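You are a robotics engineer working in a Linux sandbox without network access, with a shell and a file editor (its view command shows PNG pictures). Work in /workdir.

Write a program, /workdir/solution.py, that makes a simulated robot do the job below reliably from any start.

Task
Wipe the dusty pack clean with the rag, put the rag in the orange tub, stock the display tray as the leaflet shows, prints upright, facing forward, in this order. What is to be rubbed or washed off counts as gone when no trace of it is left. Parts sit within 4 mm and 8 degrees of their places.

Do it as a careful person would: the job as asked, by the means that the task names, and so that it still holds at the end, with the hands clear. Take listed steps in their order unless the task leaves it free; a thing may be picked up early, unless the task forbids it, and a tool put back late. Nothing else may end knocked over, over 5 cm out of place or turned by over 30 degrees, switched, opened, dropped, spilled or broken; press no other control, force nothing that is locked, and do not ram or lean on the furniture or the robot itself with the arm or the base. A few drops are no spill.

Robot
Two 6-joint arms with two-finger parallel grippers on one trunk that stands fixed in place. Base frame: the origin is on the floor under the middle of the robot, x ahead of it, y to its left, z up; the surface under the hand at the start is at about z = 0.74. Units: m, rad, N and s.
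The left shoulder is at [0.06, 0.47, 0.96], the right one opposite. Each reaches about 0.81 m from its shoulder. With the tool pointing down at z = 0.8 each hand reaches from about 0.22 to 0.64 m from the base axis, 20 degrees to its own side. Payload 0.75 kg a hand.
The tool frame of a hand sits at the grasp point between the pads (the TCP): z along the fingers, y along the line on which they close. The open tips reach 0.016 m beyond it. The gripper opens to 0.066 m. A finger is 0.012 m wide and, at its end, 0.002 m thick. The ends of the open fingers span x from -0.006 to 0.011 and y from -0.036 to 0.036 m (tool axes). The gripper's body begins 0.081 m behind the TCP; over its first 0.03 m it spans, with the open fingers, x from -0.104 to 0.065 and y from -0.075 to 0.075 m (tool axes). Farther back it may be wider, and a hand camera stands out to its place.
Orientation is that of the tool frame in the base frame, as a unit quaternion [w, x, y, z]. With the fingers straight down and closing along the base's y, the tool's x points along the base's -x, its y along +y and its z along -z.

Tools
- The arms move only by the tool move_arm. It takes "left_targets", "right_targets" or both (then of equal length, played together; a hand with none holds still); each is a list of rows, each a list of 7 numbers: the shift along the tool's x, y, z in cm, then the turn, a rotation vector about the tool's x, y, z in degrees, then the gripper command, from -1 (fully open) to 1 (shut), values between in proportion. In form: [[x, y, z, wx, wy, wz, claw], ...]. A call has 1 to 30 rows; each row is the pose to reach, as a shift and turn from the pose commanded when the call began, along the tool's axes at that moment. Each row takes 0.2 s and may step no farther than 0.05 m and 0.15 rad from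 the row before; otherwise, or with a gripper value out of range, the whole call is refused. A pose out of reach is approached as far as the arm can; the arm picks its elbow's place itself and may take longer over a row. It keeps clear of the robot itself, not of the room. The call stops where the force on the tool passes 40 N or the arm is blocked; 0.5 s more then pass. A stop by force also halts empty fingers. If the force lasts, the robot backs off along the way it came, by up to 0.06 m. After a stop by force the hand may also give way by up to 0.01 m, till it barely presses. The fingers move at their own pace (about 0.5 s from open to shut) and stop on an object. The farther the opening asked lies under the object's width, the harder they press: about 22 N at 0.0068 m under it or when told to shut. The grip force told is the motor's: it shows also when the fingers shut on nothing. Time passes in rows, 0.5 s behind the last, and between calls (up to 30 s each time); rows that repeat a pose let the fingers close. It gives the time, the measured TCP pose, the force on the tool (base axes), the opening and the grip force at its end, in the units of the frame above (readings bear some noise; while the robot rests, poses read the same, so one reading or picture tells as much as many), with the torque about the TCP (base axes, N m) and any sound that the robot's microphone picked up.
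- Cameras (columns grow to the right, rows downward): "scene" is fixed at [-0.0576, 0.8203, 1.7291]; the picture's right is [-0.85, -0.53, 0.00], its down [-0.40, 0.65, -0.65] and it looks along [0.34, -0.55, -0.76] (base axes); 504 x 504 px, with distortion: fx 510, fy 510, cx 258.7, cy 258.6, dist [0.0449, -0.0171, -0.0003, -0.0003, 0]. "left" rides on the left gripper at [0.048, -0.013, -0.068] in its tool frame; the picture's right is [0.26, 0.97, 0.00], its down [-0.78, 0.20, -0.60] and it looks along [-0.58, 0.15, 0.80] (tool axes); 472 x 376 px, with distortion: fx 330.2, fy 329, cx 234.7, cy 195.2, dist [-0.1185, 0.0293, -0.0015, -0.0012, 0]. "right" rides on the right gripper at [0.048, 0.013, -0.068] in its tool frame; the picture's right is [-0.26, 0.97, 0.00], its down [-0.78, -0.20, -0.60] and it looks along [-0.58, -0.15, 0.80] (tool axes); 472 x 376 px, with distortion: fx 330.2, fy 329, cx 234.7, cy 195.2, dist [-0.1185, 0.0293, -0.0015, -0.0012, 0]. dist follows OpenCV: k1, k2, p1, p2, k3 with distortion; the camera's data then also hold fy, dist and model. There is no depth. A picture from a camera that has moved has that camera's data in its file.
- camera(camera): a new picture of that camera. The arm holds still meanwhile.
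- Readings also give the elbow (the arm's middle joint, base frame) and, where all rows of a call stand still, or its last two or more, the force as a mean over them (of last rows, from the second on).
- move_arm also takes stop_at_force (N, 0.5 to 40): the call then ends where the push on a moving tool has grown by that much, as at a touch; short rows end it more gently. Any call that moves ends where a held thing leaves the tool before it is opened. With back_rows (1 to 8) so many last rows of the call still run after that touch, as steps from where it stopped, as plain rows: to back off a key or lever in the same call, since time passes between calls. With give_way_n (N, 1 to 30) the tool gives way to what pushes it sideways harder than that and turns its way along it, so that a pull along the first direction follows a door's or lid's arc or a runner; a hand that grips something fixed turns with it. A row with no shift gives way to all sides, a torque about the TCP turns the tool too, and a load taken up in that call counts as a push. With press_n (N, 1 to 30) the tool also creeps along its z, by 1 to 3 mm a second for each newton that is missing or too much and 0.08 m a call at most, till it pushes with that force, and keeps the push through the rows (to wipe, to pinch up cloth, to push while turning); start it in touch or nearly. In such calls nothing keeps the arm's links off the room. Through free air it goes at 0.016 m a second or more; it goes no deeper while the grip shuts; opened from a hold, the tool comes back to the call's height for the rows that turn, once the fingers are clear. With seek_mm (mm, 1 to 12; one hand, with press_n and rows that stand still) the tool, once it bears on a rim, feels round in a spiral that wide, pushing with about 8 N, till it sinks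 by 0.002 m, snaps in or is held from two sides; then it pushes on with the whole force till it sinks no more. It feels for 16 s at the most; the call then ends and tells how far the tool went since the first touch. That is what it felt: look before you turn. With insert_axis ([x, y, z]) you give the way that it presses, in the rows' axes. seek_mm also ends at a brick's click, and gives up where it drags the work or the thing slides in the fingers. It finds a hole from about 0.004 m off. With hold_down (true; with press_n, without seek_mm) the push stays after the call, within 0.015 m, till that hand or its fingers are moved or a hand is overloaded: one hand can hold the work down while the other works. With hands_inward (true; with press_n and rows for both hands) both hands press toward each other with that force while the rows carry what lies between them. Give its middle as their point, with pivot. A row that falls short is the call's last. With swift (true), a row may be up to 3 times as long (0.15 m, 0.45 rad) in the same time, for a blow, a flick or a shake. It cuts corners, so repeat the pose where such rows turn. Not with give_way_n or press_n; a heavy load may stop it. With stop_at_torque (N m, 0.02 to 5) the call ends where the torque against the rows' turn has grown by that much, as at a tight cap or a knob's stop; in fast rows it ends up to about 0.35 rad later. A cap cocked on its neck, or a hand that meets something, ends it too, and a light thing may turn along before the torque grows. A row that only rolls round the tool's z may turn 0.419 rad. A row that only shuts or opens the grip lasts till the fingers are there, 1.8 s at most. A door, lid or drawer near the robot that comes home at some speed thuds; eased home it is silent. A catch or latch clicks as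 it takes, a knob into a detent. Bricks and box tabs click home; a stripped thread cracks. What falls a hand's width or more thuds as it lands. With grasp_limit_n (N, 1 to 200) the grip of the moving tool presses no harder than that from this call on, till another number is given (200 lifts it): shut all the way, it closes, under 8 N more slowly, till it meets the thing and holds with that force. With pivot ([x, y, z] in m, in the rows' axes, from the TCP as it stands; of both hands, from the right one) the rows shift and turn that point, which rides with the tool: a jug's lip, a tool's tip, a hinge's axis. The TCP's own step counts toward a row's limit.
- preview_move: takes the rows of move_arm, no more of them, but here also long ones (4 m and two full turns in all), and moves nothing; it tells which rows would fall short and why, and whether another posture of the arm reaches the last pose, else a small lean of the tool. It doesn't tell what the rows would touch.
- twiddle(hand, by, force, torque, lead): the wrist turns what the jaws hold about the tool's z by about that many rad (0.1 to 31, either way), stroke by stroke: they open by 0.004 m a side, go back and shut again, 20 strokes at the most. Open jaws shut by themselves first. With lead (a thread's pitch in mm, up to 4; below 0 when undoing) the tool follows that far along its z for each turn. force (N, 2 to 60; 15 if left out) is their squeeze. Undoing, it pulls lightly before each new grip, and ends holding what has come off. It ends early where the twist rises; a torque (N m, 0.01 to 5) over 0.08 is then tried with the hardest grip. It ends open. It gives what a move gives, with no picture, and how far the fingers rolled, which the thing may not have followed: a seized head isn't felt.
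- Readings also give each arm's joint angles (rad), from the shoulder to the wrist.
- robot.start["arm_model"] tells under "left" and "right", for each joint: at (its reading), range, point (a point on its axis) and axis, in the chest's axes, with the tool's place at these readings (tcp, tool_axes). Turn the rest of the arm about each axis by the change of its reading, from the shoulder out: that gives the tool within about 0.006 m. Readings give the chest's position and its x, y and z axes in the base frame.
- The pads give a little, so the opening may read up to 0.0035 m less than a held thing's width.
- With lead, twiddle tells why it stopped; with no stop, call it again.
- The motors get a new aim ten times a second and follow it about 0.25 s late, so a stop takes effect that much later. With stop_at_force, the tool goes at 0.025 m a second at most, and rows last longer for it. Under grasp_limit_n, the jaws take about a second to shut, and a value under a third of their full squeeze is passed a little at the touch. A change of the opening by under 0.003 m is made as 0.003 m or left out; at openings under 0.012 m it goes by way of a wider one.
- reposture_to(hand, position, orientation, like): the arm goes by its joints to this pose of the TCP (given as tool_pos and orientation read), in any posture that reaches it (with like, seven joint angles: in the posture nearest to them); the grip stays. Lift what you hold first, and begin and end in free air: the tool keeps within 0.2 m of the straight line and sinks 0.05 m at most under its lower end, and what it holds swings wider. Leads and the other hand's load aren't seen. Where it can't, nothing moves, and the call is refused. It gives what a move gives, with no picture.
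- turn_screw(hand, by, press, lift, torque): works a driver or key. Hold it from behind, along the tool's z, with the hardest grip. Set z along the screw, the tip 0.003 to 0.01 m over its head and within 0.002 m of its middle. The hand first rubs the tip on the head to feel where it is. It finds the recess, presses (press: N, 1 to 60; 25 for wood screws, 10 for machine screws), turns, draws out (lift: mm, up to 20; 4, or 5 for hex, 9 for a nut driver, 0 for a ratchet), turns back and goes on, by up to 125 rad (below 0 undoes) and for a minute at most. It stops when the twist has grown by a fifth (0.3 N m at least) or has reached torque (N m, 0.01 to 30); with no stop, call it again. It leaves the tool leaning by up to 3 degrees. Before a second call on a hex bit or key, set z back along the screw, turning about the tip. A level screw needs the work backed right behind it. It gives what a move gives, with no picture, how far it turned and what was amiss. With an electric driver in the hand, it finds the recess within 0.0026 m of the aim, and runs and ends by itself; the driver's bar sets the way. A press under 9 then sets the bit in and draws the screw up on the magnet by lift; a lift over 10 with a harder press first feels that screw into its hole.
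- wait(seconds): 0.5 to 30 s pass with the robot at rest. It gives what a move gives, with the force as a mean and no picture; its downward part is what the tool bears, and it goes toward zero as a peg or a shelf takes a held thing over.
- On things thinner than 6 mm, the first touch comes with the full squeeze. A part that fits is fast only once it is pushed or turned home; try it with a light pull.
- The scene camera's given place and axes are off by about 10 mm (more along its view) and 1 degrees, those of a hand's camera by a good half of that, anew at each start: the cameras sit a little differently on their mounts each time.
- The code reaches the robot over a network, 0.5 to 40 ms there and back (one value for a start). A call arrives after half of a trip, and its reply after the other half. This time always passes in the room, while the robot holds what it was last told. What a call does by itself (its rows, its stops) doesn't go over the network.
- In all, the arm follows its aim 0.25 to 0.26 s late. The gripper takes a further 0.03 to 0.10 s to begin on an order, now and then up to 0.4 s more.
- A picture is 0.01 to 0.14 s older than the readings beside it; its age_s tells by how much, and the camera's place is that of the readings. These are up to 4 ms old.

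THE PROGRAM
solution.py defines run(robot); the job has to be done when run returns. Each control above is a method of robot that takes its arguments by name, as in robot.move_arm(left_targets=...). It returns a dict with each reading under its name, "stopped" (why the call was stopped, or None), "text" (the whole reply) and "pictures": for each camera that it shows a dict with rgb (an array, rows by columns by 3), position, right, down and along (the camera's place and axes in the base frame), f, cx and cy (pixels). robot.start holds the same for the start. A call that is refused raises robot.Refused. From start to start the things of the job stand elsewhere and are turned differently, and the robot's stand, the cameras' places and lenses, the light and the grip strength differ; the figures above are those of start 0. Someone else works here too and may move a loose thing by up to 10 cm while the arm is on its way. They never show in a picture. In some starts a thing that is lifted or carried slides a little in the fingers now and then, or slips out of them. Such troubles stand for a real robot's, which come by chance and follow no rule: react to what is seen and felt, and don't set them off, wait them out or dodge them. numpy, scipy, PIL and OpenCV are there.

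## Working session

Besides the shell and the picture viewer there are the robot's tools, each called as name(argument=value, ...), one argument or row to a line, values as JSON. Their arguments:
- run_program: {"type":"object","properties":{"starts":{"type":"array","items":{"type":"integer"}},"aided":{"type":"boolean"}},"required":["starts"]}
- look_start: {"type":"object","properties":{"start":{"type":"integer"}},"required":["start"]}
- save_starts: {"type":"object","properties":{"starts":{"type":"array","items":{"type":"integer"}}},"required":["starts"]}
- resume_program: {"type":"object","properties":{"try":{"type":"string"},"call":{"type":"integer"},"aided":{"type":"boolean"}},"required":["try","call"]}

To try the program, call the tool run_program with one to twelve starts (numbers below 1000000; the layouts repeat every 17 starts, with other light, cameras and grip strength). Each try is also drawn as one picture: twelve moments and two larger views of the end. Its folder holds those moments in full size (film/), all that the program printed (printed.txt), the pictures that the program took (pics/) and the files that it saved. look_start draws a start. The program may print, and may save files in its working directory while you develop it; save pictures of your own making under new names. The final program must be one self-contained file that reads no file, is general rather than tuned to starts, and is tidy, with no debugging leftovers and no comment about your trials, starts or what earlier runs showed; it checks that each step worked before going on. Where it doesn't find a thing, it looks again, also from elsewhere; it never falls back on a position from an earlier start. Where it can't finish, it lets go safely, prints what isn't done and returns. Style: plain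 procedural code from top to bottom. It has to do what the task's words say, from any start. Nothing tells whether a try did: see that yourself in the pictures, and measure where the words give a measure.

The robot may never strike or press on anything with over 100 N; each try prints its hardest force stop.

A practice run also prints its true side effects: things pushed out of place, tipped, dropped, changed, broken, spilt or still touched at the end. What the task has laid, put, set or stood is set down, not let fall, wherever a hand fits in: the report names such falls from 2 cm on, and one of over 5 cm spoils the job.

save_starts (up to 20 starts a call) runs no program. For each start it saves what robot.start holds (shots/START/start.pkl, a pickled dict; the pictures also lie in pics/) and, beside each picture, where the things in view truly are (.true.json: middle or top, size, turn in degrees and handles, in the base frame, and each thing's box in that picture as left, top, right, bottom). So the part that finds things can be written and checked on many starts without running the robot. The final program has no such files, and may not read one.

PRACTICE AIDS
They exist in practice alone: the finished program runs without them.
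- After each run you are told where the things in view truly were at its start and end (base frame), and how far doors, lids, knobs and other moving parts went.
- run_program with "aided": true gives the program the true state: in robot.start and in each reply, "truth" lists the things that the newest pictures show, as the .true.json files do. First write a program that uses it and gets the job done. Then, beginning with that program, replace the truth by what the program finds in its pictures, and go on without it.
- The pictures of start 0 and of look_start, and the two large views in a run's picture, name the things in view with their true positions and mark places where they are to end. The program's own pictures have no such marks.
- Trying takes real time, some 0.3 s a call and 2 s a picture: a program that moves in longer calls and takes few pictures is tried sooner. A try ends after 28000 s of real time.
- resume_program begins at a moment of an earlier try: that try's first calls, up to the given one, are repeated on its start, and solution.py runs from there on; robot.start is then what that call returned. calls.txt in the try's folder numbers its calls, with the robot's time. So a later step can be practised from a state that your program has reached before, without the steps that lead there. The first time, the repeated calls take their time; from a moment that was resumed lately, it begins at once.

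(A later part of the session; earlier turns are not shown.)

```bash
cd /workdir && cat src/s6_grip.py src/s7_wipe.py
```

```text
# ---------------------------------------------------------------- ways to take hold

TIP = np.array([0.0035, 0, 0.016])
REACH = 0.594
LANES = {"purple": -0.052, "blue": 0.052}


def grasp(point, lean=0, pitch=0, flip=0):
    """A tool pose, in a thing's frame, with the fingertips at that point and closing along its y.

    The hand leans so many degrees to the thing's right, and pitches so many to its front."""
    return pose(point) @ rx(pitch * DEG) @ ry(lean * DEG) @ DOWN @ rz(flip * np.pi) @ pose(-TIP)


def rack_grasps():
    """Across two neighbouring fins."""
    return [(abs(lean) / 50 + abs(pitch + 4) / 25, grasp((0, y, 0.039), lean, pitch, flip))
            for y in (-0.016, 0.02) for lean in range(-50, 51, 10) for pitch in (4, -4, -14) for flip in (0, 1)]


def pack_grasps(hand):
    """By the upper corner on the hand's own side, which leaves the other corner to the other hand."""
    side = -SIDE[hand]
    return [(abs(lean - 35) / 30 + (pitch / 16) ** 2, grasp((0.016 * side, 0, 0.032), lean * side, pitch, flip))
            for lean in (25, 35, 45, 55, 62) for pitch in (0, 8, 15, 22) for flip in (0, 1)]


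def card_grasps(name):
    top = CARDS[name][-1] / 1000
    aside = 0.03 * (name == "sign")
    return [(abs(lean) / 50, grasp((aside * np.sin(lean * DEG), 0, top - 0.018), lean, 0, flip))
            for lean in range(-30, 61, 10) for flip in (0, 1)]


def any_pinches(name):
    """By the faces of a pack or a card, from all round."""
    if name in PACKS:
        spots = [(x, z, np.arctan2(2 * x, z)) for x, z in grid((-0.016, 0, 0.016), (-0.032, 0, 0.032)) if x or z]
    else:
        half, bottom, top = np.array(CARDS[name][1:]) / 1000
        spots = [(0, top - 0.018, 0), (0, min(0.6 * bottom, 0.025), np.pi)]
        spots += [(side * (half - 0.016), (bottom + top) / 2, side * np.pi / 2) for side in (-1, 1)]
    return [(abs(lean) / 40 + (pitch / 16) ** 2, shift(x, 0, z) @ ry(outward) @ grasp((0, 0, 0), lean, pitch, flip))
            for x, z, outward in spots for lean in (-40, -20, 0, 20, 40) for flip in (0, 1)
            for pitch in ((0, -12, 12, -22, 22) if name in PACKS else (0,))]


def edge_grasps(name):
    """Across the plate or the stem of a lying card, from its front or its back."""
    half, bottom, top = np.array(CARDS[name][1:]) / 1000
    level = (bottom + top) / 2
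    spots = [(1.0, side * 0.68 * half, level, 0) for side in (-1, 1)]
    spots += [(0.3 - z, 0, z, 90) for z in (0.085, 0.06, 0.035, 0.012)] if name == "sign" else [
        (0, 0, level, 90), (0.5, 0, 0.011, 90)]
    return [(cost + abs(lean) / 8, shift(x, 0, z) @ ry(turned * DEG) @ grasp((0, 0, 0), lean, pitch, flip))
            for cost, x, z, turned in spots for pitch in (-90, 90) for lean in (0, -12, 12) for flip in (0, 1)]


def thickness(name, G):
    """How thick a flat thing is between the fingertips of that grasp."""
    point, across = apply(G, TIP) * (1, 0, 1), G[:3, 1]
    return 0.2 - sum(first_hits(S.things[name].form.solid, point + 0.1 * way, -way[None])[0] for way in (across, -across))


def rim_grasps():
    """On the tray's rim, along its flaring wall and away from its sockets."""
    sides = ((0.098, (0,)), (0.112, (-0.07, 0, 0.07)), (0.098, (-0.07, 0.07)), (0.112, (-0.07, 0, 0.07)))
    places = [rz(k * np.pi / 2) @ shift(x, -reach) for k, (reach, spots) in enumerate(sides) for x in spots]
    return [(abs(lean) / 50 + norm(place[:2, 3]) * 10, place @ grasp((0, 0, 0.034), lean, 13, flip))
            for place in places for lean in (-30, -15, 0, 15, 30, 45) for flip in (0, 1)]


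def fin_grasps():
    """Across the two front fins of the carton's left lane."""
    return [(abs(lean) / 100 + abs(pitch + 4) / 25 + abs(x) * 10, grasp((x, -0.052, 0.039), lean, pitch, flip))
            for x in (-0.06, -0.075) for lean in range(-65, -30, 10) for pitch in (4, -4, -14) for flip in (0, 1)]


def burden(hand, poses):
    """The worst strain over tool poses; infinite if one is out of reach."""
    worst = 0
    for M in poses:
        q = angles_for(hand, M)
        if q is None:
            return np.inf
        worst = max(worst, strain(q))
    return worst


def room(hand, poses, opening, around):
    points = hand_points(hand, opening, False)
    return min(clearance(hand, angles_for(hand, M), points, around, 0.008) for M in poses)


def ranked(hand, grasps, places, opening, skip=()):
    """The grasps that serve at all these poses of a thing, the best first."""
    around = obstacles(hand, skip, False)
    options = [(cost + burden(hand, [M @ G for M in places]), G) for cost, G in grasps]
    for cost, G in sorted(options, key=lambda option: option[0]):
        if cost < np.inf and room(hand, [M @ G for M in places], opening, around) > 0.008:
            yield G


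def choose(hand, name, grasps, places, opening, skip=()):
    for G in ranked(hand, grasps, places, opening, [name, *skip]):
        return G
    raise Trouble(f"the {hand} hand has no way to hold the {name}")


# ---------------------------------------------------------------- taking, watching and letting go

def root_of(name):
    parent = S.things[name].parent
    return name if parent is None else root_of(parent)


def confirm(view, name):
    """Fit a thing at rest; break off where the view shows that a standing one has been moved."""
    if name not in STANDING:
        return lock_on(view, name, [name], 20) > 0
    loosen(name, flat(0.0005, 0.3))
    least = STANDING[name][4] / 2
    if lock_on(view, name, members(name), least):
        return True
    count, share = agreement(view, members(name))
    if count >= least and relock(view, name, 0.008, 3):
        return True
    if count >= least and share < 0.3:
        raise Moved(name)
    return False


def refit(view, name, pivot, least=30):
    """Fit a thing that may have slid or turned about a point, in the plane of the pads."""
    if lock_on(view, name, [name], least):
        return True
    turns = [pose(pivot) @ rx(tilt) @ ry(angle) @ pose(-pivot) for tilt, angle in grid(steps_to(16, 8), steps_to(39, 3)) * DEG]
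    slides = grid(steps_to(0.014, 0.0028), [0], steps_to(0.02, 0.0028))
    memory = remember()
    for D in best_matches(view, name, [name], turns, slides, 0.0017)[:5]:
        thing = S.things[name]
        enter(name, thing.parent, where(name, thing.parent) @ D, spread_of((0.004, 0.003, 0.004), (5, 4, 5)))
        if lock_on(view, name, [name], least, [10, 10, 7, 7, 5, 5, 3, 3, 3]):
            return True
        restore(memory)
    return False


def pinch_point(name, hand):
    return apply(where(hand, name), TIP)


def loosen_about(name, point, distance, degrees):
    A, at = adjoint(pose(point)), S.things[name].at
    S.P[at, at] += A @ np.diag(spread_of(distance, degrees) ** 2) @ A.T


def unsettle(name, hand, distance, degrees):
    """A held thing may have shifted and turned about the fingertips."""
    loosen_about(name, pinch_point(name, hand), distance, degrees)


def face(hand, M, point, flatter=0):
    """Turn the hand's camera to a point in the frame M, from its front and the hand's own side.

    Goes from one standpoint to the next as long as it is asked to."""
    standpoints = [(35, 32, 0.25), (10, 32, 0.25), (50, 32, 0.25), (20, 42, 0.25), (35, 45, 0.27), (60, 25, 0.25),
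                   (50, 45, 0.29), (0, 42, 0.25), (-20, 40, 0.25), (-45, 35, 0.27),
                   (45, 28, 0.33), (25, 28, 0.33), (60, 28, 0.34), (45, 22, 0.42), (30, 22, 0.42)]
    for aside, dip, distance in standpoints:
        if aim_camera(hand, apply(M, point), distance, slant(yaw_of(M) + (90 - SIDE[hand] * aside) * DEG, dip - flatter)):
            yield snap(hand)


def inspect(name, hand, views):
    """Measure, from the next standpoint that serves, how a thing sits in the fingers."""
    for _, view in zip(range(4), views):
        if refit(view, name, pinch_point(name, hand)):
            return view
    raise Trouble(f"the {name} is not seen in the {hand} hand")


def close_on(hand, name, G, force, entry, camera=None):
    """Move in round a thing and grip it; look and true up at the entry pose, where the fingers pass its edge."""
    glide(hand, [where(name) @ entry])
    if camera:
        confirm(snap(camera), root_of(name))
    settle(hand, where(name) @ entry, TIP, 0.0015, 2)
    glide(hand, [where(name) @ G], 0.04)
    settle(hand, where(name) @ G, TIP, 0.0015, 1)
    return pinch(hand, force)


def seize(name, hand, G, degrees):
    """From now on the thing rides with the fingers, which have centred it between them."""
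    across = np.eye(3)[abs(G[:3, 1]).argmax()]
    aside = across * (across @ (pinch_point(name, hand) - apply(G, TIP)))
    enter(name, hand, where(name, hand) @ pose(aside), np.zeros(6))
    unsettle(name, hand, (0.0015, 0.0005, 0.0015), degrees)


def tool_for(name, hand, M):
    """The tool pose that brings the held thing to M."""
    return M @ where(hand, name)


def bring(name, hand, M, point, speed=0.05, within=0.0008, tries=3):
    """Move a held thing straight to M, and true up one of its points."""
    glide(hand, [tool_for(name, hand, M)], speed)
    return settle(hand, tool_for(name, hand, M), apply(where(name, hand), point), within, tries)


def let_go(name, hand, parent, opening, rise):
    set_grip(hand, opening)
    hand_to(name, parent, spread_of(0.001, 1.5))
    glide(hand, [where(name) @ shift(z=rise) @ where(hand, name)])


# ---------------------------------------------------------------- sliding the tray and the carton within reach

SLIDING = {"tray": ("right", rim_grasps, 0.03), "carton": ("left", fin_grasps, 0.064)}


def gap_round(name, M, around):
    """The least distance of a thing at M from the obstacles."""
    X, least = apply(M, S.things[name].form.skin[::3]), np.inf
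    for into, form in around:
        local = apply(into, X)
        local = local[norm(local - form.middle, axis=1) < form.radius + 0.03]
        if len(local):
            least = min(least, (form.solid[..., :3] @ local.T + form.solid[..., 3:]).max(1).min())
    return least


def way_to(name, goal):
    return [between(where(name), goal, share) for share in np.linspace(0, 1, 7)]


def slide(name, goal):
    """Drag a standing thing over the table, then see where it is."""
    hand, grasps, opening = SLIDING[name]
    here, back, around = where(name), shift(z=-0.07), obstacles(hand, arms=False)
    grasps = [(cost, G) for cost, G in grasps() if burden(hand, [here @ G, here @ G @ back, goal @ G @ back]) < np.inf
              and room(hand, [here @ G, here @ G @ back], opening, around) > 0.008]
    G = choose(hand, name, grasps, way_to(name, goal), opening, family(name))
    travel(hand, here @ G @ back, opening)
    confirm(snap(hand), name)
    width = close_on(hand, name, G, 24, G @ shift(z=-0.032), hand)
    note("slide", name, width, show(G), show(inv(here) @ goal))
    if width > 0.002:
        glide(hand, [M @ G for M in way_to(name, goal)[1:]], 0.03)
    M = where(hand) @ inv(G)
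    put(name, *M[:2, 3], yaw_of(M), flat(0.006, 4))
    set_grip(hand, opening)
    glide(hand, [where(hand) @ back])
    park(hand)
    check(name, hand)
    note("slid", show(inv(goal) @ where(name)))


def stretch(hand, M, tools):
    """How far from the shoulder the wrist is at the farthest of these tool poses on a thing at M."""
    return norm(apply(M, np.array(tools)[:, :3] @ (0, 0, -HAND, 1)) - SHOULDER[hand], axis=1).max()


def bring_within_reach(name, tools):
    """Slide and turn a thing as little as will do for the hand to reach these tool poses on it."""
    hand = SLIDING[name][0]
    if stretch(hand, where(name), tools) < REACH:
        return
    check(name, hand)
    here, around, options = where(name), obstacles(hand, family(name), False)[0], []
    for dx, dy, angle in np.mgrid[-0.07:0.031:0.01, -0.07:0.071:0.01, -51:52:3].reshape(3, -1).T:
        M = shift(dx, dy) @ here @ rz(angle * DEG)
        options.append((max(stretch(hand, M, tools) - REACH + 0.016, 0) * 100 + (np.hypot(dx, dy) / 0.08) ** 2 + (angle / 50) ** 2, M))
    for _, M in sorted(options, key=lambda option: option[0]):
        if all(gap_round(name, step, around) > 0.012 for step in way_to(name, M)[:1:-1]):
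            slide(name, M)
            if stretch(hand, where(name), tools) > max(REACH, stretch(hand, M, tools) + 0.01):
                raise Trouble(f"the {name} has not followed")
            return
    raise Trouble(f"there is no room to move the {name}")


def put_back(name):
    """Slide a thing back to where it stood at first, unless it is close to that."""
    def astray():
        d = nudge_of(inv(S.home[name]) @ where(name))
        return norm(d[:3]) > 0.03 or norm(d[3:]) > 20 * DEG

    if astray():
        slide(name, S.home[name])
        if astray():
            raise Trouble(f"the {name} is not back in its place")


# ---------------------------------------------------------------- the rag

DUSTY = "pack 4"


def green_patch(view, height=0.012):
    """The points at that height over the table that the rag covers in this view, and whether all of it shows."""
    X = np.stack([*np.mgrid[0.15:0.85:0.003, -0.3:0.62:0.003], np.full((234, 307), TABLE + height)], -1)
    uv = pixels(view, apply(inv(where(view.camera)), X))
    blind = ~in_picture(view, uv, 2) | (sample(view.colours["black"], uv) > 0.8)
    green = (sample(view.colours["green"], uv) > 0.5) & ~blind
    count, labels = cv2.connectedComponents(cv2.morphologyEx(np.uint8(green), cv2.MORPH_CLOSE, np.ones((5, 5))))
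    sizes = [(labels == k).sum() * 0.003 ** 2 for k in range(count)]
    fitting = [k for k in range(1, count) if 0.001 < sizes[k] < 0.03]
    if not fitting:
        return None, False
    patch = labels == max(fitting, key=sizes.__getitem__)
    return X[patch], (blind & (cv2.dilate(np.uint8(patch), np.ones((5, 5))) > 0)).sum() < 12


def find_rag(hint=None):
    """Gives the rag's middle and the bearing of its long side."""
    for hint in [hint, *SWEEP["left"]]:
        points = green_patch(snap("scene"))[0] if hint is None else np.array([[*hint[:2], TABLE]])
        for farther in (1.0, 1.15, 1.4):
            if points is not None:
                points, whole = green_patch(look("left", "rag", 0, 80, farther, points.mean(0)))
                if whole or (points is not None and farther > 1.3):
                    long_side = np.linalg.eigh(np.cov(points[:, :2].T))[1][:, -1]
                    return points.mean(0), np.arctan2(long_side[1], long_side[0])
    raise Trouble("the rag is nowhere to be seen")


def take_rag():
    middle, bearing = find_rag()
    turns = (0, 180, 20, -20, 160, 200, 45, -45, 135, 225, 90, 270)
    grasps = [(2 * abs(np.sin(turned * DEG)), rz(turned * DEG) @ grasp((0, 0, 0.004))) for turned in turns]
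    spot = on_table(*middle[:2], bearing - np.pi / 2)
    M = spot @ choose("left", "rag", grasps, [spot @ shift(z=0.012), spot @ shift(z=0.16)], 0.05)
    travel("left", shift(z=0.07) @ M, 0.05)
    for height in (0.03, 0.012):
        points = green_patch(snap("left"))[0]
        if points is None or (norm(points[:, :2] - middle[:2], axis=1) < 0.02).sum() < 50:
            raise Trouble("the rag has been moved")
        glide("left", [shift(z=height) @ M])
    settle("left", shift(z=0.012) @ M, within=0.002, tries=2)
    glide("left", [M], 0.03)
    pinch("left", 200)
    S.rag_held = True
    glide("left", [shift(z=0.17) @ M])
    note("rag lifted")
    if S.opening["left"] < 0.001:
        raise Dropped("left")


def face_of(view, pack):
    """The brightness of a pack's upper front as seen square on, against its mean."""
    z, x = np.mgrid[0.036:-0.008:-0.0005, -0.03:0.03:0.0005]
    X = np.stack([x, np.full(x.shape, -0.007), z], -1)
    face = sample(view.rgb, pixels(view, apply(where(pack, view.camera), X))).mean(2)
    logs = np.log(cv2.GaussianBlur(face, (0, 0), 6) + 10)
    return logs - logs.mean()


def watch_dust():
    """Station the right camera where it sees the dusty pack past the wiping hand."""
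    M = where(DUSTY)
    for aside, dip, distance in ((60, 26, 0.32), (65, 20, 0.34), (70, 25, 0.36)):
        if aim_camera("right", apply(M, (0, 0, 0.02)), distance, slant(yaw_of(M) + (90 + aside) * DEG, dip)):
            return
    raise Trouble("the dusty pack cannot be watched")


def see_dust():
    loosen("carton", flat(0.003, 1.2))
    view = snap("right")
    confirm(view, "carton")
    return face_of(view, DUSTY)


def rubbing(x, z, gap):
    """The tool pose with the fingertips that far off a spot of the pack's bulging front."""
    sunk = 0.25 * max(abs(x) - 0.02, 0) + 0.25 * max(z - 0.03, 0)
    return grasp((x, sunk - 0.009 - gap, z), 0, 65)


def strokes(across):
    xs, zs = np.linspace(-0.03, 0.03, 7), np.linspace(0.042, -0.005, 6)
    if across:
        return [(x, z) for k, z in enumerate(zs) for x in xs[::(-1) ** k * 2]]
    return [(x, z) for k, x in enumerate(xs) for z in zs[[0, 2, 5]][::(-1) ** k]]


def wipe():
    """Rub a little deeper each time, until the pack has had several firm passes and its face changes no more."""
    if not S.rag_held:
        park("right")
        take_rag()
    aside, gap, firm = rubbing(-0.03, 0.04, 0.06), 0.012, 0
    travel("left", shift(z=0.1) @ where(DUSTY) @ aside)
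    watch_dust()
    before = see_dust()
    S.dust = before if S.dust is None else S.dust
    glide("left", [where(DUSTY) @ aside], 0.1)
    settle("left", where(DUSTY) @ aside, TIP, 0.0015, 2)
    for passes in range(9):
        stood = where(DUSTY)
        glide("left", [stood @ rubbing(x, z, gap) for x, z in strokes(passes % 2 == 0)] + [stood @ aside])
        after = see_dust()
        gave = max((inv(stood) @ where(DUSTY))[1, 3], 0)
        change, cleared = (np.percentile(after - earlier, 95) for earlier in (before, S.dust))
        note("wiped", gap, f"{change:.3f} {cleared:.3f}", gave)
        firm += gave > 0.002 or gap < 0.0055 or firm > 0
        if firm >= 4 and change < 0.35 * cleared:
            break
        before, gap = after, max(gap + gave - (0.002 if firm else 0.0035), 0.001)
    else:
        print("The wiping shows no clear end in the pictures.")
    glide("left", [shift(z=0.09) @ where("left")], 0.12)


def rag_in_tub():
    view = look("left", "tub", 0, 85)
    confirm(view, "tub")
    points = green_patch(view, 0.03)[0]
    share = 0 if points is None else (abs(apply(inv(where("tub")), points)[:, :2]).max(1) < 0.08).mean()
    note("rag in tub", str(share))
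    return share > 0.97


def put_rag_away():
    """Lay the rag into the tub, drawing it along the diagonal so that it does not heap up against a wall."""
    if not S.rag_held:
        if rag_in_tub():
            return
        take_rag()
    view = snap("scene")
    if not lock_on(view, "tub", ["tub"], 30):
        acquire(view, "tub")
    spots = [where("tub") @ shift(along, along, z) for along, z in ((-0.015, 0.17), (-0.015, 0.09), (0.02, 0.022))]
    turns = [rz(k * np.pi / 4) @ grasp((0, 0, 0)) for k in range(8)]
    G = choose("left", "rag", [(norm(turn_of(inv(where("left")) @ spots[0] @ G)), G) for G in turns], spots, 0.04)
    travel("left", spots[0] @ G)
    glide("left", [spot @ G for spot in spots[1:]])
    set_grip("left", 0.04)
    S.rag_held = False
    glide("left", [shift(z=0.13) @ spots[-1] @ G], 0.1)
    if not rag_in_tub():
        raise Trouble("the rag is not in the tub")
```

```bash
cd /workdir && cat src/s7z_loose.py
```

```text
# ---------------------------------------------------------------- finding what has fallen

CELL = 0.004
CONVINCING = 5


def witness(view, name):
    """A view's camera, how far off the known things are in it, and how much each pixel speaks for the thing's colours.

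    Colours that a known thing accounts for say little."""
    C, p = where(view.camera), view.picture
    uv = grid(np.arange(0, view.size[0], 3.0), np.arange(0, view.size[1], 3.0))
    lens = np.array([[p["f"], 0, p["cx"]], [0, p.get("fy", p["f"]), p["cy"]], [0, 0, 1]])
    rays = np.c_[cv2.undistortPoints(uv[:, None], lens, np.array(p.get("dist", np.zeros(5))))[:, 0], np.ones(len(uv))]
    depth, known = np.full(len(uv), 9.0), {colour: np.zeros(len(uv), np.float32) for colour, *_ in S.paint[name]}
    for other in family_of_all():
        into = inv(where(other)) @ C
        eye, local = into[:3, 3], rays @ into[:3, :3].T
        reach = first_hits(S.things[other].form.hiding, eye, local)
        front = reach < depth
        depth[front] = reach[front]
        for colour, explained in known.items():
            alike = [points for its, side, points, _ in S.paint.get(other, ()) if its == colour and side * eye[1] > 0]
            explained[front] = (cdist(eye + reach[front, None] * local[front], np.vstack(alike)).min(1) < 0.013 if alike else
                                other == "leaflet" or (other, colour) == ("tray", "paper")
                                or ("rack" in other and colour != "pale"))

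    def full(image):
        return cv2.resize(image.reshape(-(-view.size[1] // 3), -1), tuple(view.size), interpolation=cv2.INTER_NEAREST)

    evidence = {}
    for colour, explained in known.items():
        has = filled_in(view.colours[colour])
        evidence[colour] = has * (1 - 0.9 * cv2.dilate(full(explained), np.ones((9, 9)))) - 0.5 * (1 - has) * (1 - view.covered)
    return view, inv(C), full(depth), evidence


def rate(paint, R, t, witnesses, blur):
    """How well the views bear out the paint at each of these turns and places."""
    score = np.zeros(len(t))
    for view, into, depth, evidence in witnesses:
        turned, moved = into[:3, :3] @ R, apply(into, t)
        facing = -(turned[:, :, 1] * unit(moved)).sum(1)
        for colour, side, points, weight in paint:
            shown = side * facing > 0
            X = np.float32(points @ turned[shown].transpose(0, 2, 1) + moved[shown, None])
            uv = pixels(view, X)
            u, v = np.clip(uv + 0.5, 0, view.size - 1).astype(int).transpose(2, 0, 1)
            seen = in_picture(view, uv) & (X[..., 2] < depth[v, u] + 0.008)
            tally = (cv2.GaussianBlur(evidence[colour], (0, 0), blur)[v, u] * seen).sum(1)
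            score[shown] += weight * (1 + abs(facing[shown])) / 2 * tally
    return score / len(witnesses)


def solid_cells(spot):
    """The first of the cells round a spot, and how deep each lies in the table or in a known thing."""
    steps = steps_to(0.24, CELL), steps_to(0.24, CELL), np.arange(-0.02, 0.16, CELL)
    X = np.stack(np.meshgrid(*steps, indexing="ij"), -1) + (*spot[:2], TABLE)
    deep = np.maximum(TABLE - X[..., 2], 0)
    for other in family_of_all():
        form, local = S.things[other].form, apply(inv(where(other)), X)
        near = ((local > form.skin.min(0)) & (local < form.skin.max(0))).all(-1)
        for planes in form.solid:
            deep[near] = np.maximum(deep[near], -(local[near] @ planes[:, :3].T + planes[:, 3]).max(1))
    return X[0, 0, 0], deep


def seats_for(name):
    if name in CARDS:
        return [where("block") @ shift(CARDS[name][0] / 1000, 0, 0.015), socket(name)]
    lanes = (("carton", -0.05), ("carton", 0.05), ("purple rack", 0), ("blue rack", 0))
    return [where(holder) @ slot(k, x) for holder, x in lanes for k in range(4)]


def likeliest(name, witnesses, last, count=20000):
    """The score and the pose that fit the views best: many guesses, each bettered by ever smaller random steps.

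    The guesses lie on the table, lean anyhow, stand as the thing last did, or sit askew in a slot."""
    form, random = S.things[name].form, np.random.default_rng(len(witnesses))
    paint = [(colour, side, points - form.middle, weight) for colour, side, points, weight in S.paint[name]]
    body = np.vstack([points for _, side, points, _ in paint if side > 0])
    corner, deep = solid_cells(last[:3, 3])

    def turns(number, degrees):
        return Rotation.from_rotvec(random.normal(size=(number, 3)) * degrees * DEG).as_matrix()

    def value(R, t, size):
        cells = np.clip((body @ R.transpose(0, 2, 1) + t[:, None] - corner) / CELL + 0.5, 0, np.array(deep.shape) - 1)
        sunk = deep[tuple(cells.astype(int).T)].sum(0)
        return rate(paint, R, t, witnesses, 1 + 60 * form.radius * size) - 60 * (1.2 - size) * sunk

    seats = random.choice([seat for seat in seats_for(name) if norm((seat - last)[:2, 3]) < 0.15] + [last], count)
    sides = random.choice([rx(side * np.pi / 2)[:3, :3] for side in (-1, 1)], count)
    R = np.vstack([turns(count, (0, 0, 360)) @ turns(count, 8) @ sides, turns(count, 360),
                   last[:3, :3] @ turns(count, (15, 25, 15)),
                   seats[:, :3, :3] @ turns(count, (6, 0, 4)) @ turns(count, random.random((count, 1)) ** 2 * (0, 150, 0))])
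    t = apply(last, form.middle) + random.normal(size=(4 * count, 3)) * np.repeat([0.08, 0.05, 0.02, 0], count)[:, None]
    t[:, 2] = TABLE + random.random(4 * count) * np.repeat([0.025, 0.13, 0.13, 0], count)
    inside = form.middle + random.normal(size=(count, 3)) * (0.02, 0.003, 0.015) * random.random((count, 1))
    t[-count:] = seats[:, :3, 3] + (seats[:, :3, :3] @ inside[..., None])[..., 0]
    best = np.argsort(-value(R, t, 1).reshape(4, -1))[:, :300] + np.arange(4)[:, None] * count
    for size in np.geomspace(1, 0.05, 28):
        tries = 9000 // best.size
        R, t = (np.repeat(guesses[best.ravel()], tries, 0) for guesses in (R, t))
        step = size * random.random((len(t), 1)) * (np.arange(len(t)) % tries > 0)[:, None]
        R, t = R @ turns(len(t), 22 * step), t + random.normal(size=t.shape) * 0.018 * step
        score = value(R, t, size).reshape(-1, tries)
        best = (np.arange(len(score)) * tries + score.argmax(1))[np.argsort(-score.max(1))[:int(0.85 * len(score)) + 1]]
    return score.max(), pose(t[best[0]], R[best[0]]) @ pose(-form.middle)


def views_round(spot, normal, distance, used):
    """Pictures of a spot by the empty hands: square on to that normal, but each from a new direction."""
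    options = [(hand, slant(np.arctan2(*(spot - SHOULDER[hand])[1::-1]) + turned * DEG, dip))
               for hand in SIDE if not held(hand) for turned in (0, -35, 35) for dip in (32, 50, 72)]

    def merit(option):
        hand, direction = option
        again = sum(ramp(direction @ earlier, 0.8, 1) for earlier in used)
        return abs(direction @ normal) - again - norm(spot - SHOULDER[hand])

    while options:
        options.sort(key=merit)
        hand, direction = options.pop()
        if not held(OTHER[hand]):
            park(OTHER[hand])
        if aim_camera(hand, spot, distance, direction):
            used.append(direction)
            view = snap(hand)
            study(view)
            yield view


def locate(name):
    """Find a pack or a card that has fallen, and measure how it lies from two sides."""
    last, middle, witnesses, used = where(name), S.things[name].form.middle, [], []
    spot = np.r_[apply(last, middle)[:2], TABLE + 0.06 * (name in PACKS)]
    for holder in ("carton", "tray", "block"):
        loosen(holder, flat(0.002, 1))
    for aside in ((0, 0), (0, 0), (-0.08, 0.12), (-0.08, -0.12), (0.1, 0)):
        S.floor = TABLE + 0.15
        try:
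            views = views_round(spot + (*aside, 0), last[:3, 1] / 3, 0.3, used)
            witnesses += [witness(view, name) for _, view in zip(range(3), views)]
        finally:
            S.floor = TABLE
        score, M = likeliest(name, witnesses, shift(*aside) @ last) if witnesses else (0, last)
        note("likeliest", name, f"{score:.1f}", show(M))
        if score > CONVINCING:
            if name in PACKS and np.trace(inv(last) @ M @ ry(np.pi)) > np.trace(inv(last) @ M):
                M = M @ UPSIDE_DOWN
            enter(name, None, M, np.zeros(6))
            loosen_about(name, middle, 0.004, 4)
            fits = 0
            for _, view in zip(range(4), views_round(apply(M, middle), M[:3, 1], 0.24, [])):
                fits += refit(view, name, middle, 20)
                mark(name, False)
                witnesses.append(witness(view, name))
                mark(name, True)
                if fits == 2:
                    note("located", name, show(where(name)))
                    if name in PACKS and norm(turn_of(inv(last) @ where(name))) > 60 * DEG:
                        S.tumbled.add(name)
                    return
            mark(name, False)
    enter(name, None, last, np.zeros(6))
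    mark(name, False)
    raise Trouble(f"the {name} is nowhere to be seen")


# ---------------------------------------------------------------- picking it up, and passing things between the hands

UPSIDE_DOWN = shift(0.0051) @ ry(np.pi)
CLEAR_OF_FINS = shift(z=0.06)
CLEAR_OF_PACKS = shift(z=0.068) @ rx(20 * DEG) @ shift(z=0.062)
MEETING = shift(0.36, 0, 0.975) @ rz(-np.pi / 2)
PACK_FORCE, PACK_GAP = 7, 0.026


def pack_way(M):
    return [M, M @ CLEAR_OF_FINS, M @ CLEAR_OF_PACKS]


def way_out(name):
    """A fallen thing that stands goes up in its own plane; one that lies goes up and toward the table's middle."""
    M = where(name)
    middle, normal = apply(M, S.things[name].form.middle), M[:3, 1] * np.sign(M[0, 1])
    if abs(normal[2]) > 0.7:
        inward = np.clip(0.36 - middle[0], -0.03, 0.05)
        return [M, shift(z=0.03) @ M, shift(inward, 0, 0.07) @ M, shift(inward, 0, 0.12) @ M]
    up = unit((0, 0, 1) - normal * normal[2])
    upright = pose(middle, np.c_[np.cross(normal, up), normal, up])
    return [step @ inv(upright) @ M for step in pack_way(upright)]


def holds_well(name, hand, G):
    width = thickness(name, G)
    return max(0.6 * width - 0.001, width - 0.007) < S.opening[hand] < min(1.25 * width + 0.001, width + 0.005)


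def force_for(name, G):
    return PACK_FORCE if name in PACKS else 200 if thickness(name, G) < 0.006 else 16


def pick_up(name):
    """Take a fallen pack or card by whichever hand and grasp has room."""
    way, back, options = way_out(name), shift(z=-0.05), []
    for hand in SIDE:
        park(hand)
        if name in PACKS:
            grasps = [(cost - 1.5, G) for cost, G in pack_grasps(hand)] + any_pinches(name)
        else:
            grasps = [(cost - 3, G) for cost, G in card_grasps(name) if hand == "right"] + any_pinches(name) + edge_grasps(name)
        options += [(cost + burden(hand, [way[0] @ G @ back] + [M @ G for M in way]), hand, G) for cost, G in grasps]
    around = {hand: obstacles(hand, [name]) for hand in SIDE}
    options = sorted((option for option in options if option[0] < np.inf), key=lambda option: option[0])
    for least in (0.008, 0.004):
        for _, hand, G in options:
            opening = PACK_GAP if name in PACKS else min(thickness(name, G) + 0.022, 0.066)
            if room(hand, [way[0] @ G, way[0] @ G @ back], opening, around[hand]) > least:
                return take(name, hand, G, opening)
    raise Trouble(f"no hand has room to take the {name}")


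def take(name, hand, G, opening):
    """Grip a fallen thing and lift it; round a lying card the fingertips go down till they touch."""
    travel(hand, where(name) @ G @ shift(z=-0.05), opening)
    confirm(snap(hand), name)
    by_edges = abs(G[1, 1]) < 0.5
    entry = G @ shift(z=-0.014 if by_edges else -0.034)
    close_on(hand, name, G @ shift(z=0.0045 * by_edges), force_for(name, G), entry, hand)
    note("picked up", name, hand, show(G), thickness(name, G))
    if not holds_well(name, hand, G):
        raise Lost(name)
    way = way_out(name)
    seize(name, hand, G, 3)
    glide(hand, [tool_for(name, hand, M) for M in way[1:]], 0.05)


def meetings(name, giver):
    """Stages between the hands with the thing's poses on them, the easiest first; a pack shows its front."""
    options, middle = [], S.things[name].form.middle
    for turned, tilted, rolled, flipped in grid((0, -30, 30, 55), (0, 30, 60), np.arange(-150, 181, 30), (0, 180)):
        stage = MEETING @ rz(SIDE[giver] * turned * DEG) @ rx(-tilted * DEG)
        M = stage @ ry(rolled * DEG) @ rz(flipped * DEG) @ pose(-middle)
        if not (flipped and name in PACKS):
            unusual = 3 * bool(turned or tilted or rolled) * (name in PACKS)
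            options.append((unusual + (abs(turned) + tilted) / 90 + burden(giver, [tool_for(name, giver, M)]), stage, tilted, M))
    return [option[1:] for option in sorted(options, key=lambda option: option[0]) if option[0] < np.inf]


def taking_grasp(name, giver, M, grasps, opening):
    """The other hand's best grasp on the thing at M, with its cost; None if there is none."""
    taker, back = OTHER[giver], shift(z=-0.05)
    q = angles_for(giver, tool_for(name, giver, M), S.goal[giver])
    if q is None:
        return None
    around = obstacles(taker, [name], False)[0], arm_points(giver, q, S.opening[giver])
    options = [(cost + burden(taker, [M @ G, M @ G @ back]), G) for cost, G in grasps]
    for cost, G in sorted(options, key=lambda option: option[0])[:30]:
        if cost < np.inf and room(taker, [M @ G, M @ G @ back], opening, around) > 0.01:
            return cost, G
    return None


def right_way_up(view, name):
    """A pack looks nearly the same upside down; keep the way up that fits its band."""
    memory, fits, hand = remember(), [], S.things[name].parent
    for D in (np.eye(4), UPSIDE_DOWN):
        enter(name, hand, where(name, hand) @ D, spread_of(0.002, 2))
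        fits.append((lock_on(view, name, [name], 30) and agreement(view, [name])[1], remember()))
        restore(memory)
    note("way up", str([round(float(fit[0]), 2) for fit in fits]))
    if abs(fits[0][0] - fits[1][0]) > 0.06:
        restore(max(fits, key=lambda fit: fit[0])[1])
        S.tumbled.discard(name)


def hand_over(name, wanted):
    """Pass a thing to the other hand: the right one takes it by a wanted grasp, the left one leaves room for that."""
    giver, opening = S.things[name].parent, 0.04 if name in PACKS else 0.028
    taker = OTHER[giver]
    park(taker)
    if taker == "right":
        grasps = wanted + [(cost + 8, G) for cost, G in any_pinches(name)]
    else:
        goal = apply(min(wanted, key=lambda option: option[0])[1], (0, 0, -0.01))
        grasps = [(cost + 150 * max(0.06 - norm(apply(G, (0, 0, -0.01)) - goal), 0), G) for cost, G in any_pinches(name)]

    def clear_of_giver():
        mine = apply(where(giver, name), hand_points(giver, S.opening[giver], False))
        return [(cost, G) for cost, G in grasps if cdist(apply(G, hand_points(taker, opening, False)), mine).min() > 0.007]

    free, plans = clear_of_giver(), []
    for k, (stage, tilted, M) in enumerate(meetings(name, giver)[:40]):
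        found = taking_grasp(name, giver, M, free, opening)
        if found and room(giver, [tool_for(name, giver, M)], S.opening[giver], obstacles(giver)) > 0.02:
            plans.append((found[0] + k / 20, stage, tilted, M))
            if found[0] < min(cost for cost, _ in free) + 1.5:
                break
    if not plans:
        raise Trouble("the hands have no way to meet")
    _, stage, tilted, M = min(plans, key=lambda plan: plan[0])
    travel(giver, tool_for(name, giver, M))
    unsettle(name, giver, 0.001, (5, 2, 3))
    view = inspect(name, giver, face(taker, stage, (0, 0, 0), 12 - 0.7 * tilted))
    if name in S.tumbled:
        right_way_up(view, name)
    note("shown", name, show(inv(MEETING) @ where(name)))
    found = taking_grasp(name, giver, where(name), clear_of_giver(), opening)
    if not found:
        raise Trouble("the hands have no way to meet")
    G = found[1]
    travel(taker, where(name) @ G @ shift(z=-0.05), opening)
    glide(taker, [where(name) @ G], 0.04)
    settle(taker, where(name) @ G, TIP, 0.001, 3)
    pinch(taker, force_for(name, G))
    note("taken over", show(G))
    if not holds_well(name, taker, G):
        raise Trouble(f"the {name} is not in the {taker} hand's fingers")
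    seize(name, taker, G, 3)
    set_grip(giver, max(S.wide[giver], opening))
    glide(giver, [where(giver) @ shift(z=-0.06)])
    park(giver)


def fetch(name, grasps, way):
    """Get a pack or a card into the right hand, held about as by one of these grasps, so that it can go that way."""
    if S.things[name].parent not in SIDE:
        pick_up(name)
    around = obstacles("right", PACKS if name in PACKS else [name], False)
    wanted = [(cost + burden("right", [M @ G for M in way]), G) for cost, G in grasps]
    wanted = [(cost, G) for cost, G in wanted if cost < np.inf and room("right", [M @ G for M in way], 0.026, around) > 0.008]
    if not wanted:
        raise Trouble(f"the place for the {name} is out of reach")
    for _ in range(5):
        if S.things[name].parent == "right" and name not in S.tumbled:
            G = where("right", name)
            if burden("right", [M @ G for M in way]) < np.inf and any(
                    norm(apply(G, TIP) - apply(H, TIP)) < 0.022 and norm(turn_of(inv(G) @ H)) < 0.5 for _, H in grasps):
                return
        hand_over(name, wanted)
    raise Trouble(f"the {name} does not come to lie right in the hand")
```

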